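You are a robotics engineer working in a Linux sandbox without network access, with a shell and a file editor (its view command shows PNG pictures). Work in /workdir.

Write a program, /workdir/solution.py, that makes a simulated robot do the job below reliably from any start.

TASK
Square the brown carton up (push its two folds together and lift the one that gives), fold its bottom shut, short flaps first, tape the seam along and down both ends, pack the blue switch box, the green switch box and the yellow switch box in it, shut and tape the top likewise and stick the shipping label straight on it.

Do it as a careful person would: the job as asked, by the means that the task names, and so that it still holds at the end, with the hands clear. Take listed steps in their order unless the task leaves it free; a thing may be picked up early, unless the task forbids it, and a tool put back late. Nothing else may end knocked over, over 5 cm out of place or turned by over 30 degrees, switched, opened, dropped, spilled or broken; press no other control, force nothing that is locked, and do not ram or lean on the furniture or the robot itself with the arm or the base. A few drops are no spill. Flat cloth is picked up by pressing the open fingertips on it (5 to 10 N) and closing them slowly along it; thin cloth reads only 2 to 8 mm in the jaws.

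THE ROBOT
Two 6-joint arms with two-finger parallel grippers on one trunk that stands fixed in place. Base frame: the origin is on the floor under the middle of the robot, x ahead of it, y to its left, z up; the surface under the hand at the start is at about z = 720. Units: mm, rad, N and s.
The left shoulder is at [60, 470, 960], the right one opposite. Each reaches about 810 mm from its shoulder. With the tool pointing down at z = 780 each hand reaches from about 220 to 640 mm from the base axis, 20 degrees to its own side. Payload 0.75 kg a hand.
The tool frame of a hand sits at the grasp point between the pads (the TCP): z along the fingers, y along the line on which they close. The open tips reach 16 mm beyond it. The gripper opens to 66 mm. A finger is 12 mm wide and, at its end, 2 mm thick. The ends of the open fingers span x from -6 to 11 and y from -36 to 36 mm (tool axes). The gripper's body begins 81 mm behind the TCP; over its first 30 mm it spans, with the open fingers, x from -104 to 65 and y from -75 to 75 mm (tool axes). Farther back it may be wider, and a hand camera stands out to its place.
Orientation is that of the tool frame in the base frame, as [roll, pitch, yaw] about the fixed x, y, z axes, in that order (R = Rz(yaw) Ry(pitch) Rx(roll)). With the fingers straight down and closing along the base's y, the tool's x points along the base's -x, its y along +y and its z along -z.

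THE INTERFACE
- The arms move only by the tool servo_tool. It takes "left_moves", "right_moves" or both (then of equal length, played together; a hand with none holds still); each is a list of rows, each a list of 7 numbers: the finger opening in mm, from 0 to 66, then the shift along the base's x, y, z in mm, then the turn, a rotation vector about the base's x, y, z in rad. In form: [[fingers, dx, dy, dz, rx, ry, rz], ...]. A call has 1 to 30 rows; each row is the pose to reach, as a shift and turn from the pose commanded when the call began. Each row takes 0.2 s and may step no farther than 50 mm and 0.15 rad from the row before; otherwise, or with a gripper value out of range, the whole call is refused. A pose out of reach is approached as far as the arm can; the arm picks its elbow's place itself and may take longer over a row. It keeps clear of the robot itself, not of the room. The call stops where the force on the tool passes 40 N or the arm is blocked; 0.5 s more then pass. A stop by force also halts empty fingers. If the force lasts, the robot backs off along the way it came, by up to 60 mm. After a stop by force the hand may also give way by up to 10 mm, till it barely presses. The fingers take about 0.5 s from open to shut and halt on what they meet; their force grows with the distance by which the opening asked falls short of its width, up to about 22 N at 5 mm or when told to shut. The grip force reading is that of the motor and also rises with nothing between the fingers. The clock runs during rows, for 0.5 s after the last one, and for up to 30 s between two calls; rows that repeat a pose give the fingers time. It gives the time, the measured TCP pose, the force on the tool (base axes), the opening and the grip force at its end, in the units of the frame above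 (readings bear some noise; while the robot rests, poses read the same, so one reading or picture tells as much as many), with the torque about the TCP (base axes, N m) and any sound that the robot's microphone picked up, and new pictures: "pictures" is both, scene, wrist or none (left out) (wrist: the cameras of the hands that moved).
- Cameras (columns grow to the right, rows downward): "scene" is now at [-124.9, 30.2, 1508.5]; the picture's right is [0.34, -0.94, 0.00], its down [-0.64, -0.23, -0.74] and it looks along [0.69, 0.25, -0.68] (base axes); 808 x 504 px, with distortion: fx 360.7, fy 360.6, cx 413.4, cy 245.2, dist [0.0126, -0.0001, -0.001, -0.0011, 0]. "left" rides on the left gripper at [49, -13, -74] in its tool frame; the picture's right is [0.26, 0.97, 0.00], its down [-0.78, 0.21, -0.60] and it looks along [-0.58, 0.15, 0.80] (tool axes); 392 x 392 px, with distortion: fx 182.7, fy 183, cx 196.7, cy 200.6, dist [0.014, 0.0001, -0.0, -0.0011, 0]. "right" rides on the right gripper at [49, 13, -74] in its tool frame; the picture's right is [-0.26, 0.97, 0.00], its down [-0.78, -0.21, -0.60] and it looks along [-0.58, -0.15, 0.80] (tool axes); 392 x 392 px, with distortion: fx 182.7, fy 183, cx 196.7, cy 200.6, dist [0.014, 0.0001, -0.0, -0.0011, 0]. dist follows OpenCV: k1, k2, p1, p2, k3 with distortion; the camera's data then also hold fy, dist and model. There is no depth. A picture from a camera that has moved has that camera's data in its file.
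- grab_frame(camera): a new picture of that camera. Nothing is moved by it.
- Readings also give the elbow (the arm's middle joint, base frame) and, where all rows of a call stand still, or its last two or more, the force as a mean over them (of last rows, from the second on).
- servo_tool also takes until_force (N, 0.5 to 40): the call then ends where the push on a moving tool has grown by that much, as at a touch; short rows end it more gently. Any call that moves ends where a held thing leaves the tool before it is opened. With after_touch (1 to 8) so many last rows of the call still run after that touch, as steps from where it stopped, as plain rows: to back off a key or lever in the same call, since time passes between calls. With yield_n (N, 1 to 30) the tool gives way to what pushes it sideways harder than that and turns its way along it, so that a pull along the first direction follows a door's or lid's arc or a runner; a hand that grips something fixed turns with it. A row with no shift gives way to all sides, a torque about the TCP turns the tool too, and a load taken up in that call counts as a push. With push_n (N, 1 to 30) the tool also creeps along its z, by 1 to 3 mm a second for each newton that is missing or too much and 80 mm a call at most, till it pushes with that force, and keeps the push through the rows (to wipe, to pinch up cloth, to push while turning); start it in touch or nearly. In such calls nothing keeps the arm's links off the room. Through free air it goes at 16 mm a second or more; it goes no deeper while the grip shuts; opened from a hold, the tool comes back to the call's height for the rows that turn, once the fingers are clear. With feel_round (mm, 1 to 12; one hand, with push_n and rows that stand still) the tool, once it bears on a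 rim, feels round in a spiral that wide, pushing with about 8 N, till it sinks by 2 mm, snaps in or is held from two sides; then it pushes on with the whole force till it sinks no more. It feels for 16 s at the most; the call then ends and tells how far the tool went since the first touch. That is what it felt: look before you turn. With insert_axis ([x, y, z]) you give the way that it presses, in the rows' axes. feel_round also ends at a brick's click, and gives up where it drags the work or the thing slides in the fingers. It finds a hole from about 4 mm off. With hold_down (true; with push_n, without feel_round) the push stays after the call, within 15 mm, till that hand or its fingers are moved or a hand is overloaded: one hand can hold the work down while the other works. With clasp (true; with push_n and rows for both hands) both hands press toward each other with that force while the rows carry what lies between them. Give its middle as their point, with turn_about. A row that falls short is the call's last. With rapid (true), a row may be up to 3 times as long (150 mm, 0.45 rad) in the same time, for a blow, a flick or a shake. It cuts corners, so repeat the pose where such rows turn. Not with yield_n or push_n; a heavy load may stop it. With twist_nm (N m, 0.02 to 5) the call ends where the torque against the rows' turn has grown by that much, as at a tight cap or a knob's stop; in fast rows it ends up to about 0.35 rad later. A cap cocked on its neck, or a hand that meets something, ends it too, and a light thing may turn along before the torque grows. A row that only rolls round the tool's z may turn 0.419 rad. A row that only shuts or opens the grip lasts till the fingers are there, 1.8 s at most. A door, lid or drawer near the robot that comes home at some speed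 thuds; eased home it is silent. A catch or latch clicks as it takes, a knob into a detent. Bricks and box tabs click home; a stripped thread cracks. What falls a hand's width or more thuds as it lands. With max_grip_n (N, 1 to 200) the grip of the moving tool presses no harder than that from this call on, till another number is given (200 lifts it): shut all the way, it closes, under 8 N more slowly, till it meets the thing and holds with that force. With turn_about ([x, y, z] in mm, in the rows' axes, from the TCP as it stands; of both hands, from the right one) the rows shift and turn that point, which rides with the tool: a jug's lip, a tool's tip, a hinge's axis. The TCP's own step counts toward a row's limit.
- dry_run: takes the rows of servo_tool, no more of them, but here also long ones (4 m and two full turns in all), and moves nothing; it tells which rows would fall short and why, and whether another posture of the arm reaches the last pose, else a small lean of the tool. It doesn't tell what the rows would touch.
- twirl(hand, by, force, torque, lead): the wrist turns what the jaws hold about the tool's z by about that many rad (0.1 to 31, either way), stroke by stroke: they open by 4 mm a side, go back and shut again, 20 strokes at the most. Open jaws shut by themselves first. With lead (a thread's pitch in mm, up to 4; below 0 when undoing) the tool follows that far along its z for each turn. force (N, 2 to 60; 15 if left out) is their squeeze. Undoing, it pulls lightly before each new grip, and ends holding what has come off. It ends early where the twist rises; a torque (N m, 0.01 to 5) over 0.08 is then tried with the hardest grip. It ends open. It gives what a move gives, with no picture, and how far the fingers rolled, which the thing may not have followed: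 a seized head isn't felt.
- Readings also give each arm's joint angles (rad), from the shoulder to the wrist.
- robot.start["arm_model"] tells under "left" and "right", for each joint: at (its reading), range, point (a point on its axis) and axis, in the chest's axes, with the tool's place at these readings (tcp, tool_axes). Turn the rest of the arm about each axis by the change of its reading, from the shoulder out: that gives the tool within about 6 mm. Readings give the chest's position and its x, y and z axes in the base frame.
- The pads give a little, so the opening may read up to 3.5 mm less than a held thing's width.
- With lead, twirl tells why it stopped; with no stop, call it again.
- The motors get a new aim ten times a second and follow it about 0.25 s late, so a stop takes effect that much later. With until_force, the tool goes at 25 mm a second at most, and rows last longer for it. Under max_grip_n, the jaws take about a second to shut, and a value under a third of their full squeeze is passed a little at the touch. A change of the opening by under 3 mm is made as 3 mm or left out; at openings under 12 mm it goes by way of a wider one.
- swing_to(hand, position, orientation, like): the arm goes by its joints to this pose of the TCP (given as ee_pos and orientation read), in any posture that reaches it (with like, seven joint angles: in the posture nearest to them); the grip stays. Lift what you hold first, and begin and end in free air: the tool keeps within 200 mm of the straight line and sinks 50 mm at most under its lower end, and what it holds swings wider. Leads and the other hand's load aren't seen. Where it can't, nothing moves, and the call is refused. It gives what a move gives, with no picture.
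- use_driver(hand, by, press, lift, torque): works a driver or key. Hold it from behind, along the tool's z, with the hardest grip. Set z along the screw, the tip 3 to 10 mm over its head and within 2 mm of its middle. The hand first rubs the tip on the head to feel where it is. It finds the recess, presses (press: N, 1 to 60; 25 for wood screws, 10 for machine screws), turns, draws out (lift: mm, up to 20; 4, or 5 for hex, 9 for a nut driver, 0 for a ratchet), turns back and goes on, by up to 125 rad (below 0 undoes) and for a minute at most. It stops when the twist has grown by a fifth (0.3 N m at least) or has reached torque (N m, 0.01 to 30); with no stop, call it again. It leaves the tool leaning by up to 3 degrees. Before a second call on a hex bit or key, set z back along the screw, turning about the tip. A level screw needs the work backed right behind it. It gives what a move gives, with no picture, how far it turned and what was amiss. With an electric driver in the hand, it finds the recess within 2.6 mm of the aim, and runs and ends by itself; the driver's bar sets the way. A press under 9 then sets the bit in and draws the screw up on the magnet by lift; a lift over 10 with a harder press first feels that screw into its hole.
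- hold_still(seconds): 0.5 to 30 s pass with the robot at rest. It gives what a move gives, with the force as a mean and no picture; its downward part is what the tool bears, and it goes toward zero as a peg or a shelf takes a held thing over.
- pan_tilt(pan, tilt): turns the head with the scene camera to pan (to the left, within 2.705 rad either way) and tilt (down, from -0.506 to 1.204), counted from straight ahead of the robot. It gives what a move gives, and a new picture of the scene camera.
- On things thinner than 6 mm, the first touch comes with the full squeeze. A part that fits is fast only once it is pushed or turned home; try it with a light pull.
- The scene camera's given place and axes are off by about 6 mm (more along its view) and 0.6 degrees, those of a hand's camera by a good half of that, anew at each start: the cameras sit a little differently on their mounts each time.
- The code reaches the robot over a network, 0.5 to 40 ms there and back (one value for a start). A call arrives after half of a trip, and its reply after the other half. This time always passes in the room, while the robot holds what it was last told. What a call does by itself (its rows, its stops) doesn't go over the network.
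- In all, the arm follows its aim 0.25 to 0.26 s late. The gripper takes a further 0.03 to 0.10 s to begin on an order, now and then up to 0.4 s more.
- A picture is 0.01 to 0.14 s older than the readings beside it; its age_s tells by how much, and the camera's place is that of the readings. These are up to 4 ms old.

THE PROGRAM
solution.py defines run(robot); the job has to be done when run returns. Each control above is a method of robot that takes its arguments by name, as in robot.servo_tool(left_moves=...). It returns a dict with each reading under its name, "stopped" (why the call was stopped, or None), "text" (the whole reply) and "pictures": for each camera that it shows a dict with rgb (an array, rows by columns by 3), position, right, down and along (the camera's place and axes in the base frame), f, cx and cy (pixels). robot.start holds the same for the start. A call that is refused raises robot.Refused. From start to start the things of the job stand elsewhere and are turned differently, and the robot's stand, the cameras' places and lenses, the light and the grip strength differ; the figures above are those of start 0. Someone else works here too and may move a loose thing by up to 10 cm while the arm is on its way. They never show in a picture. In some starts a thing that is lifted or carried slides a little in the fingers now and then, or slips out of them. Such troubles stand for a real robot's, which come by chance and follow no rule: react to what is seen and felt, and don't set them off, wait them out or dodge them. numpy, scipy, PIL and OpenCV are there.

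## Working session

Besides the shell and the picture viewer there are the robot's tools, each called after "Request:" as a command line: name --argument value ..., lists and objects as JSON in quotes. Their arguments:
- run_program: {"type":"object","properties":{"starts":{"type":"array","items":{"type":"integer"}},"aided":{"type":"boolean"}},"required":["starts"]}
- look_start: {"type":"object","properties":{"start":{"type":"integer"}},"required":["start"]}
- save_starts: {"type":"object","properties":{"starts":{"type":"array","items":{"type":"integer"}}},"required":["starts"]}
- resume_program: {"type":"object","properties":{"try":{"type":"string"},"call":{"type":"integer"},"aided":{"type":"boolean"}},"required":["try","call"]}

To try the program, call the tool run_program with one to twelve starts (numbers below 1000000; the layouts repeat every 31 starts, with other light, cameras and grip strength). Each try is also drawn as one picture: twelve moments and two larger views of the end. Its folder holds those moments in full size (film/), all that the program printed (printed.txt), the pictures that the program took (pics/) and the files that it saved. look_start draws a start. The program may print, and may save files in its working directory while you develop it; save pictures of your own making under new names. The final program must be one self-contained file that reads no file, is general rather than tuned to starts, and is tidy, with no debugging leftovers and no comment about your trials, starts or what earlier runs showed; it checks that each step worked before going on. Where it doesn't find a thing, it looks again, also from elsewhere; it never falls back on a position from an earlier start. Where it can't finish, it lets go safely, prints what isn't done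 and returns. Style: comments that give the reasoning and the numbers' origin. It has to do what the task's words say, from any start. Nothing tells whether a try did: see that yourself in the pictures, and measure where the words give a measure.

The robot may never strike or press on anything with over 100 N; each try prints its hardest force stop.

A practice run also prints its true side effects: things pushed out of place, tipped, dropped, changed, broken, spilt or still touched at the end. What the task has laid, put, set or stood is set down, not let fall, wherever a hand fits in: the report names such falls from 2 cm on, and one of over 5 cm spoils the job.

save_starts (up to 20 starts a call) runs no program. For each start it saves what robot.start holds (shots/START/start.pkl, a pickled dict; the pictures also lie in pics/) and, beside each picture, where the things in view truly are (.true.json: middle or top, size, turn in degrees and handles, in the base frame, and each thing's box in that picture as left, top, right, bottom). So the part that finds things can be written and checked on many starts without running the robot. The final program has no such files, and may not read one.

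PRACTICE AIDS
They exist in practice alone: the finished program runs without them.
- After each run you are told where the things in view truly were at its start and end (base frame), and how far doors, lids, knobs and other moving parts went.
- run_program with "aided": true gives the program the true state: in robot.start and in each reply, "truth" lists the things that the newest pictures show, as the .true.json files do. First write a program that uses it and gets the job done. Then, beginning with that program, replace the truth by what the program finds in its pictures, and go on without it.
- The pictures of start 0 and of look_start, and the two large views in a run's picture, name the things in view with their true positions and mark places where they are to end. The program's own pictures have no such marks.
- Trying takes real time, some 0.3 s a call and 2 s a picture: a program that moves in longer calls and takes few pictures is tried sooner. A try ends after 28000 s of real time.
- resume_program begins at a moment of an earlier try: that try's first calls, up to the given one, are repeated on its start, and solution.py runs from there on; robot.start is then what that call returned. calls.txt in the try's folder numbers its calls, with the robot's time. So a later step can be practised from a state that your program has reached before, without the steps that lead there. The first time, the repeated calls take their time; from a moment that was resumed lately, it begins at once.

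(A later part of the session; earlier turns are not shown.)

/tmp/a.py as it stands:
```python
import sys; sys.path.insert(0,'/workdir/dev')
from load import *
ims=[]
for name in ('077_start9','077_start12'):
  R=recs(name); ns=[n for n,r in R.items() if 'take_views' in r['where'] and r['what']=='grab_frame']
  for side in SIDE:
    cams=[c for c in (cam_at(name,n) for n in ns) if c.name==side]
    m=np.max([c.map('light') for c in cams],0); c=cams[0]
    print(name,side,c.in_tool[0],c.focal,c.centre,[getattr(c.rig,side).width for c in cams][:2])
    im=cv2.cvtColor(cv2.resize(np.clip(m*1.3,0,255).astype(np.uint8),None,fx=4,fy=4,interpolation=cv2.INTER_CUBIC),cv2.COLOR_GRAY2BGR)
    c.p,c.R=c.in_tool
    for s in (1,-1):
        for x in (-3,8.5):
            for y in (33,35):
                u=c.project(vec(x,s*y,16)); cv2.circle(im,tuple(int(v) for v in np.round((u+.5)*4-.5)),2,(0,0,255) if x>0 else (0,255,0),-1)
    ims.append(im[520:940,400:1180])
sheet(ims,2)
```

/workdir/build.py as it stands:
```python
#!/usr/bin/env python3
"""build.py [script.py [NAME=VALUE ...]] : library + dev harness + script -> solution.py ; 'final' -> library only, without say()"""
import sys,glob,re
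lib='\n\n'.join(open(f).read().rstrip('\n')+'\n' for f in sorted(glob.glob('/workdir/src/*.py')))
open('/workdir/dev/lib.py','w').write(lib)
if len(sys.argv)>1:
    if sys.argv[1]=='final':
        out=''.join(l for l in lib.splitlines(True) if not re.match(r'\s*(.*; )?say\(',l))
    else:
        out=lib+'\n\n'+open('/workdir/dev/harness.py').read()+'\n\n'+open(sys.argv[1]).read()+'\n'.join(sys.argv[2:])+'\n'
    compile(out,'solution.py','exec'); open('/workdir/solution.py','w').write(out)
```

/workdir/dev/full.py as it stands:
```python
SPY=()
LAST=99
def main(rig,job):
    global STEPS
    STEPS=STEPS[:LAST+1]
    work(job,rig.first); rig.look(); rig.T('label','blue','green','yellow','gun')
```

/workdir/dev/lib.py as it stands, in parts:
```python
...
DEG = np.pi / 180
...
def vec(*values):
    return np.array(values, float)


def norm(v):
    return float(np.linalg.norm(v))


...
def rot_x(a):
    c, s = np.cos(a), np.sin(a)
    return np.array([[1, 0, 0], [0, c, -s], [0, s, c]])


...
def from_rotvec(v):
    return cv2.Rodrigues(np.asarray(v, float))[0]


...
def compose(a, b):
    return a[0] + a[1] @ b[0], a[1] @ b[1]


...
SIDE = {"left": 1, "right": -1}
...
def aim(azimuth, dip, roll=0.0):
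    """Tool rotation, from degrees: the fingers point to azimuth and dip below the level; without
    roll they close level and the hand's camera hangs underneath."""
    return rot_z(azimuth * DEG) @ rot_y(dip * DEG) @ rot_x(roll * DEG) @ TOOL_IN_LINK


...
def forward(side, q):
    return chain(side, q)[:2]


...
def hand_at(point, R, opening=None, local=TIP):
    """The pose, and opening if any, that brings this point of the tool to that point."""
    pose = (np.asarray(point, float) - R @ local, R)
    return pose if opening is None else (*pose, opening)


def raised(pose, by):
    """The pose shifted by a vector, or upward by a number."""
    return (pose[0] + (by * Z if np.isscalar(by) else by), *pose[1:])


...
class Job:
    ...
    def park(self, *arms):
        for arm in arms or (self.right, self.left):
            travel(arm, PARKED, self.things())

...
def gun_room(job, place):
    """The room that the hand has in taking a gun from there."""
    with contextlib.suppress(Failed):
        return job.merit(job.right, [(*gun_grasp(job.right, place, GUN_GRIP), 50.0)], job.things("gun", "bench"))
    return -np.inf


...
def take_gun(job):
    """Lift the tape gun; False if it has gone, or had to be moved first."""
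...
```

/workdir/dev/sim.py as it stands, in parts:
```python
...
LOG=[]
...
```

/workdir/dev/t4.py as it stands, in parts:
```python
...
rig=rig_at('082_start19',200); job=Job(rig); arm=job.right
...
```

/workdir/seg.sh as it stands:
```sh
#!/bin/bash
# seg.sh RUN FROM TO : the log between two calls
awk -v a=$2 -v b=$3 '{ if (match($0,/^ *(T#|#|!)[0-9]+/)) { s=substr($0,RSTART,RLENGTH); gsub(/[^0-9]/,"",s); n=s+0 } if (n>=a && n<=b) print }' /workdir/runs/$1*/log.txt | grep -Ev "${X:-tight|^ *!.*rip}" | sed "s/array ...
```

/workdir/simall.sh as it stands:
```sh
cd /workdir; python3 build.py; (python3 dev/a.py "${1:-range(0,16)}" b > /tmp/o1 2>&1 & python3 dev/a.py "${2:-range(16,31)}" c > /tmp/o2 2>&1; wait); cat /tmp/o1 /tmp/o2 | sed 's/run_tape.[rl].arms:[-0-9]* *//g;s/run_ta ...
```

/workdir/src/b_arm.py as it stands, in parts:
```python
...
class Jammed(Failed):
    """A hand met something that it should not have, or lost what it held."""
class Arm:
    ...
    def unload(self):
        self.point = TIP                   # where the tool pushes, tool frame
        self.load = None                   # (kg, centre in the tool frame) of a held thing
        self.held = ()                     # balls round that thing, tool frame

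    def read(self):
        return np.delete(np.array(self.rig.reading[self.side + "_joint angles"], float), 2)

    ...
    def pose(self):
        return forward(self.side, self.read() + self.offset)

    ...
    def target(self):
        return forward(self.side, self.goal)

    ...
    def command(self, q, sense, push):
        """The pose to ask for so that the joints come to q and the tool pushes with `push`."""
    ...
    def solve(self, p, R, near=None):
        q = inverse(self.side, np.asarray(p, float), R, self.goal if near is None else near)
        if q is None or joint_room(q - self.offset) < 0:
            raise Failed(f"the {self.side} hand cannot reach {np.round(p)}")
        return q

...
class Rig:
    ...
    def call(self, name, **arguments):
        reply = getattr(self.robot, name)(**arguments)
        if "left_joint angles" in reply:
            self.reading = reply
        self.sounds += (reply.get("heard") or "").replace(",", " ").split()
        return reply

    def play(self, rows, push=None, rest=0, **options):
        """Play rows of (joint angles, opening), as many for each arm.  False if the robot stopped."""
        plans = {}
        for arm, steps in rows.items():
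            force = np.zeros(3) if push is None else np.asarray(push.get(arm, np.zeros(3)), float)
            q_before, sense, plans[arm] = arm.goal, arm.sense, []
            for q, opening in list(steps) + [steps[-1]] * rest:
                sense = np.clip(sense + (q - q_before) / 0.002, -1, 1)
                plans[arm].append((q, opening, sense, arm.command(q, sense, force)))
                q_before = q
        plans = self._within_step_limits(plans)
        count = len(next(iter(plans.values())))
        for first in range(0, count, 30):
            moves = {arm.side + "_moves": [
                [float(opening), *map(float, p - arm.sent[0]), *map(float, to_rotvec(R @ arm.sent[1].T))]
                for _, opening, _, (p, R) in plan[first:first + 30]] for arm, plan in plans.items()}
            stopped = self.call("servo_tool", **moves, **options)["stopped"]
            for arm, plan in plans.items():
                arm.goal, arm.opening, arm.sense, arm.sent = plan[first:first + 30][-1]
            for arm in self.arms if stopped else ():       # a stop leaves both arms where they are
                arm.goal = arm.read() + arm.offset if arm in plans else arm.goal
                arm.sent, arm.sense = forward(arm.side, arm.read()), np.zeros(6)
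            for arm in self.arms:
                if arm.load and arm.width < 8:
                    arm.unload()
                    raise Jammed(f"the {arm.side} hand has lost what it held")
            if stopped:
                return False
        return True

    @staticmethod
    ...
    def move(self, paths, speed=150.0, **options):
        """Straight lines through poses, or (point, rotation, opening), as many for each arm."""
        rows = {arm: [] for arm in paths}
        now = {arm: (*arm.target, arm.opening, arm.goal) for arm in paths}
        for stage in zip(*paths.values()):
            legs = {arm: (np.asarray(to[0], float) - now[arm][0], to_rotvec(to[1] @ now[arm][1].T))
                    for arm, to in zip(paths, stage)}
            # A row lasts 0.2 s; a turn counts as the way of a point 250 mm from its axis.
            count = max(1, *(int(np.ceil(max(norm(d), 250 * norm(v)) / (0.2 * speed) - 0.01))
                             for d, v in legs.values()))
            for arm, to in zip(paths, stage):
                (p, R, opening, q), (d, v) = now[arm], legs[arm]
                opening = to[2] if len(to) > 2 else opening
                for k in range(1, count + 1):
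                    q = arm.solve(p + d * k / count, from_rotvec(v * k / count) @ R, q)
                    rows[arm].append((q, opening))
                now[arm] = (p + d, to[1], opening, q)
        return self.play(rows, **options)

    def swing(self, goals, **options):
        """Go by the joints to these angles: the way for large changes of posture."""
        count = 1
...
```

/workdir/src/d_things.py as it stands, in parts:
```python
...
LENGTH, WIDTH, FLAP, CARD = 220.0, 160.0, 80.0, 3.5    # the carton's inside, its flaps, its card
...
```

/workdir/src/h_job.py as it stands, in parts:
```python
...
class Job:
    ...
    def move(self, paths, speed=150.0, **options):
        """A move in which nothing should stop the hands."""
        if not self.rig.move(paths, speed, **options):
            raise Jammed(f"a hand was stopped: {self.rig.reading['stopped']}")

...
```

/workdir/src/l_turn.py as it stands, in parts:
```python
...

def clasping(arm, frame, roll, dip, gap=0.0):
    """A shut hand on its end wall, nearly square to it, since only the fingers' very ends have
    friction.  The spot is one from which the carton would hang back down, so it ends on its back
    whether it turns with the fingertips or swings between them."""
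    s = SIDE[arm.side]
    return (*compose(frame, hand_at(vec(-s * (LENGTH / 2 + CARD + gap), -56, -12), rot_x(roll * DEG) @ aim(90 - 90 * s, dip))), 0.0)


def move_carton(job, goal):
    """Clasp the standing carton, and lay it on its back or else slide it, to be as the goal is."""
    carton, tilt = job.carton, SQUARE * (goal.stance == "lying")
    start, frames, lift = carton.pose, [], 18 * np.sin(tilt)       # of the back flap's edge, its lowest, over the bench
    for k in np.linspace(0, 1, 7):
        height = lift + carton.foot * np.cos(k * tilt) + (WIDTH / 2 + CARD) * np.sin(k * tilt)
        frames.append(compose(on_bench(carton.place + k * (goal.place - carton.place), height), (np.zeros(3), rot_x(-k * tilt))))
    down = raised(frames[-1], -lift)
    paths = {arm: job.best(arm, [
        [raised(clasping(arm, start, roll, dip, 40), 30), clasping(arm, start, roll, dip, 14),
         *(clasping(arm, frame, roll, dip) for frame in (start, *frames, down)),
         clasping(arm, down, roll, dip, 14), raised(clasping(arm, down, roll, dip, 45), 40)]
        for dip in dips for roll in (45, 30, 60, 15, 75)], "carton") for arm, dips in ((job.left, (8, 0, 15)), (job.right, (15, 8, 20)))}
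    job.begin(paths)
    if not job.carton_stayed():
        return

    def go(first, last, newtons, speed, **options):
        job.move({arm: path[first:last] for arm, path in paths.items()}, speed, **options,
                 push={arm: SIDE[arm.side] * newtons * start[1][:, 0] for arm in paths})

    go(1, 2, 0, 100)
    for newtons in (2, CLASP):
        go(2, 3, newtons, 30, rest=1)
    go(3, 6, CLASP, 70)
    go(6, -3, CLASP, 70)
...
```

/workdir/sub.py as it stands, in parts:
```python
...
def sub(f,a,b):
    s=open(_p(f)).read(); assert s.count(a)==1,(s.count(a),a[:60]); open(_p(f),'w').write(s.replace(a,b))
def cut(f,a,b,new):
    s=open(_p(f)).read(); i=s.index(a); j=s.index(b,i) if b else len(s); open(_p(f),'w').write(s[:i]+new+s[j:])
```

```bash
cd /workdir && python3 - <<'E'
from sub import *
cut('l_turn.py','def clasping(','def move_carton','')
sub('l_turn.py','''    down = raised(frames[-1], -lift)
''','''    down = raised(frames[-1], -lift)
    # To be laid down, it is held at a spot from which it would hang back down.  It then ends on its
    # back whether it turns with the fingertips or swings between them.
    spot = (-56, -12) if tilt else (0, 15)

    def clasping(arm, frame, roll, dip, gap=0.0):
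        """A shut hand nearly square to its end wall, since only the fingers' very ends have friction."""
        s = SIDE[arm.side]
        return (*compose(frame, hand_at(vec(-s * (LENGTH / 2 + CARD + gap), *spot), rot_x(roll * DEG) @ aim(90 - 90 * s, dip))), 0.0)

''')
sub('l_turn.py','''for roll in (45, 30, 60, 15, 75)], "carton") for arm, dips in ((job.left, (8, 0, 15)), (job.right, (15, 8, 20)))}''','''for roll in (45, 30, 60, 15, 75, 0)], "carton") for arm, dips in ((job.left, (8, 0, 15, 25)), (job.right, (15, 8, 20)))}''')
sub('b_arm.py','''            stopped = self.call("servo_tool", **moves, **options)["stopped"]
            for arm, plan in plans.items():
                arm.goal, arm.opening, arm.sense, arm.sent = plan[first:first + 30][-1]
            for arm in self.arms if stopped else ():       # a stop leaves both arms where they are
                arm.goal = arm.read() + arm.offset if arm in plans else arm.goal
                arm.sent, arm.sense = forward(arm.side, arm.read()), np.zeros(6)
            for arm in self.arms:
                if arm.load and arm.width < 8:
                    arm.unload()
                    raise Jammed(f"the {arm.side} hand has lost what it held")
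            if stopped:
                return False
        return True
''','''            reply = self.call("servo_tool", **moves, **options)
            stopped = bool(reply["stopped"])
            for arm, plan in plans.items():
                arm.goal, arm.opening, arm.sense, arm.sent = plan[first:first + 30][-1]
                if "out of reach" in reply["text"]:        # the rows have ended at the one that fell short
                    arm.sent = arm.command(arm.read() + arm.offset, arm.sense, np.zeros(3))
                    stopped |= norm(arm.pose[0] - arm.target[0]) > 12
            for arm in self.arms:
                if stopped and arm in plans:
                    arm.goal = arm.read() + arm.offset
                if reply["stopped"]:                       # a stop leaves both arms where they are
                    arm.sent, arm.sense = forward(arm.side, arm.read()), np.zeros(6)
            for arm in self.arms:
                if arm.load and arm.width < 8:
                    arm.unload()
                    raise Jammed(f"the {arm.side} hand has lost what it held")
            if stopped:
                return False
        return True
''')
sub('b_arm.py','''                             for d, v in legs.values()))
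            for arm, to in zip(paths, stage):
                (p, R, opening, q), (d, v) = now[arm], legs[arm]
                opening = to[2] if len(to) > 2 else opening
                for k in range(1, count + 1):
                    q = arm.solve(p + d * k / count, from_rotvec(v * k / count) @ R, q)
                    rows[arm].append((q, opening))
                now[arm] = (p + d, to[1], opening, q)
''','''                             for d, v in legs.values()))
            for count in count * np.array([1, 2, 3, 5]):       # a nearly straight wrist whirls, and needs more rows
                postures = {arm: [now[arm][3]] for arm in paths}
                for (arm, (d, v)), k in itertools.product(legs.items(), np.arange(1, count + 1) / count):
                    postures[arm].append(arm.solve(now[arm][0] + d * k, from_rotvec(v * k) @ now[arm][1], postures[arm][-1]))
                if max(np.abs(np.diff(steps, axis=0)).max() for steps in postures.values()) < 0.25:
                    break
            for arm, to in zip(paths, stage):
                opening = to[2] if len(to) > 2 else now[arm][2]
                rows[arm] += [(q, opening) for q in postures[arm][1:]]
                now[arm] = (now[arm][0] + legs[arm][0], to[1], opening, postures[arm][-1])
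''')
sub('h_job.py','''raise Jammed(f"a hand was stopped: {self.rig.reading['stopped']}")''','''raise Jammed(f"a hand was stopped ({self.rig.reading['stopped'] or 'out of reach'})")''')
E
grep -n "out of reach" runs/093_start97/log.txt | head -2; sed -n 1,60p dev/sim.py; cat dev/a.py; ./seg.sh 093_start103 20 215 | grep -E "squeeze|found|room|slide|T#" | grep -v "^ T#.*? ? ? ?" | cut -c1-70 | tr '\n' '|' | cut -c1-3000
```

```text
119:   !145 left hand out of reach, approached as far as the arm can: row 2 (row 2: the arm can't take that pose from this posture; short by 8.0 mm and 0.035 rad)
660:   !564 left hand out of reach, approached as far as the arm can: row 9 (row 9: the arm can't take that pose from this posture; short by 24.0 mm and 0.122 rad)
"""offline: plans the whole job on a layout with a robot that just follows"""
from lay import *
import lib,time,traceback
LOG=[]
def say(*a): LOG.append(' '.join(str(x) for x in a))
lib.say=say
class F: share=0.9
class FakeFit:
    def __init__(s,scene,start,*a,**k): s.x=np.array(start,float); s.share=.9; s.misses=np.zeros(9); s.expected=9
def where():
    fs=[f.name for f in traceback.extract_stack()[:-2] if f.filename.endswith('lib.py')]
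    return [f for f in fs if f not in('play','move','swing','grip','<lambda>','<listcomp>','<dictcomp>','back_off','let_go','go','roll','squeeze')]
def fake(s):
    job=layout(s); rig=job.rig; rig.tight={}
    lib.Fit=FakeFit; lib.filled=lambda *a:1.0; lib.refit=lambda c,carton,*a,**k:(carton,F); lib.tape_contrast=lambda *a:1
    lib.gun_in_hand=lambda job,*a:(lib.hold_gun(job.right),np.zeros(4))[1]
    rig.reading=dict(rig.reading); rig.look=lambda name='scene':None; rig.call=lambda *a,**k:{}
    job.carton_stayed=lambda:True; job.find_carton=lambda *a,**k:job.carton; job.look_round=lambda:job.park(); lib.find_gun=lambda c:job.gun_home
    def play(rows,push=None,rest=0,**k):
        w=where(); key=w[-1] if w[-1] not in('travel',) else None
        for arm,steps in rows.items():
            o=[b for b in rig.arms if b is not arm][0]
            if key:
                for i,(q,op) in enumerate(steps):
                    held=arm.held; arm.held=held[:10] if len(held)==30 else held; b=arm_balls(arm,q,op); arm.held=held; vals={'arms':gap_between(b,arm_balls(o,rows[o][i][0] if o in rows else o.goal,rows[o][i][1] if o in rows else None)),'furn':clearance(b,FURNITURE),'joint':100*joint_room(q)}
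                    for n,p in job.places.items():
                        if not(n in key or (n in BOXES and 'box' in key and n==getattr(job,'cur',None))): vals[n]=clearance(b,bulk_of(n,p))
                    for n,v in vals.items(): kk=(key,arm.side[0],n); rig.tight[kk]=min(rig.tight.get(kk,99),v)
            arm.goal,arm.opening=steps[-1]
            rig.reading[arm.side+'_joint angles']=np.insert(arm.goal-arm.offset,2,0).tolist()
            rig.reading[arm.side+'_grip_width']=max(arm.opening,22 if any('gun' in x for x in w) else 52 if any('box' in x for x in w) else 2)
        if 'run_tape' in w: rig.sounds+=['rip']
        return True
    rig.play=play
    for n in('take_box',):
        def tb(job,arm,colour,grips,_f=ORIG): job.cur=colour; return _f(job,arm,colour,grips)
        lib.take_box=tb
    return job
ORIG=lib.take_box
def report(job,lim=6):
    return ' '.join(f'{k[0]}.{k[1]}.{k[2]}:{v:.0f}' for k,v in job.rig.tight.items() if v<lim)
from sim import *
ims=[]
for s in eval(sys.argv[1]):
    job=fake(s); LOG.clear(); t=time.time(); first=[(job.carton.shape(),(220,220,220))]+[(bulk_of(c,job.places[c]),(220,220,220)) for c in BOXES]
    try:
        for k in range(7):
            if room_made(job): break
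            job.park()
        ims.append(draw(job,str(s),first))
        square_up(job,24); stand_up(job,'inverted'); job.park()
        for half in (0,1):
            fold_short_flaps(job); fold_long_flaps(job); job.park(job.right); take_gun(job); run_tape(job,1); job.park(job.left); put_gun_back(job); taped(job)
            if half: break
            move_carton(job,LAID_DOWN); job.park(); stand_up(job,'upright')
            for c,x in zip(BOXES,(-27,27,0)):
                job.park()
                for _ in range(4):
                    if way_to_box(job, job.right, job.places[c], [PACKING_GRIP], job.things(c))[0] > 2: break
                    if not shift_box(job,c): raise Failed('noplace '+c)
                    job.park()
                lib.take_box(job,job.right,c,PACKING_GRIP); put_in(job,x)
            job.park()
        lib.label_seen=lambda job,place,*a:place
        stick_label(job)
    except Failed as e: LOG.append('FAILED '+str(e)+' '+str([f.name for f in traceback.extract_tb(e.__traceback__)][1:4]))
    import re
    print(s,round(time.time()-t),sum('slide' in l for l in LOG),re.sub(r'\.\d| (?= )|[(),\']','','|'.join(l.strip() for l in LOG if l.split()[0] in('shift','FAILED')).replace('array','').replace('. ',' ').replace('.,',','))[:420],'\n    ',' '.join(x for x in report(job,2).split() if 'gun' not in x.split('.')[0] or 'furn' not in x),flush=True)
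sheet(ims,4,f'/workdir/v/{sys.argv[2]}.png')
 room 4.6 [ 457.8 -220.2 -93.6] [([ 384., -160., -85.])]| T#47 2 b 0 0 0 ? t 0 0 0 ? @ 462 -216 726 y-93 t0 | T#49 2 b 0 0 0 ? t 0 0 0 ? @ 462 -216 726 y-93 t0 | room 1.7 [ 457.8 -220.2 -93.5] [([ 420., -160., -85.])]| slide 3 of 3 (([361., -49., 746.]), 80) (([ 458., -303., 751.]), 80)|#61 slide.begin L 361 -50 799 e -1 -1 -1 a0 F -2 3 -0 w0 | |#63 slide.begin R 462 -299 806 e 4 3 2 a0 F -2 -1 0 w0 | | T#64 2 b 0 0 0 ? t 0 0 0 ? @ 462 -216 726 y-93 t0 |#65 oom_made.slide L 360 -48 742 e -2 1 0 a0 F -0 -0 1 w0 | R 457 -301|#66 oom_made.slide L 358 -44 729 e -3 4 -0 a1 F -9 14 19 w0 | R 452 -3|#67 oom_made.slide L 330 -28 729 e 0 -1 -0 a0 F 4 -6 4 w0 | R 453 -278|#68 oom_made.slide L 301 -6 729 e 3 -1 0 a0 F 3 -5 5 w0 | R 441 -250 7|#69 oom_made.slide L 301 -6 729 e 3 -0 0 a0 F 3 -3 3 w0 | R 441 -250 7|#70 oom_made.slide L 299 -5 788 e 0 0 -1 a0 F 0 -1 -2 w0 | R 431 -238 | room 0.2 [ 432.6 -166.4 -84.2] []| T#78 2 b 0 0 0 ? t 0 0 0 ? @ 436 -162 726 y-84 t0 |#81 are_up.squeeze L 414 32 723 e 1 2 0 a1 F -4 8 6 w66 | R 451 -357 7| squeeze 2 3 2.2 4.3 9.5|#82 nexpr>.squeeze L 414 31 723 e 1 1 1 a0 F -4 13 3 w66 | R 452 -357 | squeeze 2 10 2.8 4.8 9.7|#83 nexpr>.squeeze L 397 13 725 e -16 -16 3 a2 F -2 1 1 w66 | R 444 -3| squeeze 10 10 35.4 6.9 32.7| found lying [ 428.5 -181.8 -80.6] corner 2 flaps [0. 0. 0. 0.] share | room 1.4 [ 428.7 -181.9 -80.5] [([ 360., -184., -95.])]| slide 3 of 3 (([404., -19., 746.]), 80) (([ 456., -313., 751.]), 80)|#90 slide.begin L 404 -18 799 e -0 1 -1 a0 F -3 3 0 w0 | |#92 slide.begin R 458 -311 801 e 1 2 -3 a0 F -3 -0 0 w0 | | T#93 2 b 0 0 0 ? t 0 0 0 ? @ 432 -178 726 y-80 t0 |#94 oom_made.slide L 403 -17 740 e -1 1 -2 a0 F -0 1 2 w0 | R 455 -311|#95 oom_made.slide L 402 -16 729 e -2 3 -0 a1 F -7 10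 17 w0 | R 451 -3|#96 oom_made.slide L 393 -17 730 e 2 1 1 a0 F 6 -4 6 w0 | R 407 -318 7|#97 oom_made.slide L 381 -18 729 e 3 1 0 a0 F 6 -4 6 w0 | R 354 -317 7|#98 oom_made.slide L 381 -19 730 e 3 1 1 a0 F 4 -4 4 w0 | R 353 -317 7|#99 oom_made.slide L 378 -19 790 e 0 0 1 a0 F 1 -0 -3 w0 | R 355 -315 | room 1.2 [ 370. -186.2 -93.3] [([ 360., -184., -95.])]| slide 2 of 2 (([383., -21., 746.]), 80) (([ 367., -318., 751.]), 80)| T#105 2 b 0 0 0 ? t 0 0 0 ? @ 374 -182 726 y-93 t0 |#106 oom_made.slide L 383 -22 742 e 0 -1 0 a0 F 0 -0 2 w0 | R 367 -319|#107 oom_made.slide L 382 -19 729 e -1 2 -0 a1 F -4 6 15 w0 | R 363 -3|#108 oom_made.slide L 380 -18 730 e 2 2 1 a0 F 6 -6 5 w0 | R 353 -319 |#109 oom_made.slide L 380 -17 730 e 2 2 0 a0 F 2 -1 2 w0 | R 353 -319 |#110 oom_made.slide L 379 -20 790 e 1 -1 1 a0 F 1 -2 -2 w0 | R 353 -31| room 0.2 [ 364.4 -185.5 -94.7] []| T#118 2 b 0 0 0 ? t 0 0 0 ? @ 368 -180 726 y-95 t0 |#121 are_up.squeeze L 380 12 723 e -1 1 1 a0 F -4 8 7 w66 | R 349 -378| squeeze 2 3 1.2 4.8 8.4|#122 nexpr>.squeeze L 380 11 722 e -1 -0 0 a0 F -2 11 2 w66 | R 349 -3| squeeze 2 10 2.5 3.9 9.0|#123 nexpr>.squeeze L 362 -6 724 e -19 -17 1 a2 F -2 2 1 w66 | R 345 -| squeeze 10 10 25.8 5.3 31.2| found lying [ 356.2 -203.5 
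```

```bash
cd /workdir && python3 - <<'E'
import re
s=open('dev/a.py').read()
s=s.replace("job.park(job.right); take_gun(job); run_tape","job.park(job.right); job.cur=None; LOG.append('FAILED? gun room %.0f'%gun_room(job,job.places['gun'])) if gun_room(job,job.places['gun'])<5 else 0; take_gun(job); run_tape").replace("in('shift','FAILED')","in('shift','FAILED','FAILED?')")
open('dev/a.py','w').write(s)
E
time bash simall.sh "range(11,21)" "range(21,31)"; python3 build.py dev/full.py
```

```text
11 28 1 blue>R [ 340 -460 -28.]|green>L [340 20 60]|yellow>L [340 20 60] 
12 33 1 blue>R [ 320 -440 -23]|green>R [ 600 -460 -58]|yellow>L [340 20 60] 
13 16 1 blue>L [340 0 29]|green>L [340 20 60]|yellow>L [340 20 60] 
14 22 1 blue>R [ 560 -380 40]|green>L [340 20 60]|yellow>L [340 20 60] 
15 22 1 blue>R [ 600 -360 71]|green>L [340 20 60]|yellow>L [340 20 60] 
16 19 2 blue>R [ 320 -360 82]|green>L [340 20 60]|yellow>L [340 20 60] 
17 16 1 blue>R [ 600 -360 71]|green>L [360 20 28]|yellow>L [340 20 60] 
 take_box.l.label:1
18 14 1 green>L [340 20 60]|yellow>L [340 20 60] 
19 22 2 blue>R [ 600 -400 97]|green>R [340 20 60]|yellow>L [340 20 60] 
20 14 1 blue>L [340 20 60]|green>L [340 20 60]|yellow>L [340 20 60] 
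21 17 1 blue>L [340 20 60]|green>L [340 20 60]|yellow>L [340 20 60] 
22 18 0 blue>L [340 20 60]|green>L [340 20 60]|yellow>L [340 20 60] 
 take_box.l.furn:1
23 38 3 blue>L [480 200 -2]|FAILED? gun room 4|blue>L [340 20 0]|green>L [340 20 60]|yellow>L [340 20 60]|FAILED? gun room 4 
 set_box_down.l.label:1 
24 15 1 blue>R [ 600 -360 71]|green>L [340 20 30]|yellow>L [340 20 60] 
 take_box.l.yellow:-4
25 12 1 blue>L [340 20 60]|green>L [340 20 240]|yellow>L [340 20 60] 
26 14 1 blue>L [500 140 -5]|blue>L [340 20 240]|green>L [340 20 60]|yellow>L [340 20 60] 
 set_box_down.l.yellow:-3 
27 18 1 blue>R [ 600 -360 71]|green>L [340 20 30]|yellow>L [340 20 60] 
28 21 1 blue>R [ 600 -380 69]|green>L [340 20 60]|yellow>L [340 20 60] 
29 20 1 blue>R [ 580 -400 37]|FAILED? gun room 3|green>L [340 20 60]|yellow>L [340 20 60]|FAILED? gun room 3 
 take_box.r.green:2 
30 20 1 FAILED? gun room 5|blue>L [340 20 240]|green>L [340 20 60]|yellow>L [340 20 60]|FAILED? gun room 5 
real	3m27.422s
user	6m36.444s
sys	0m0.539s
```

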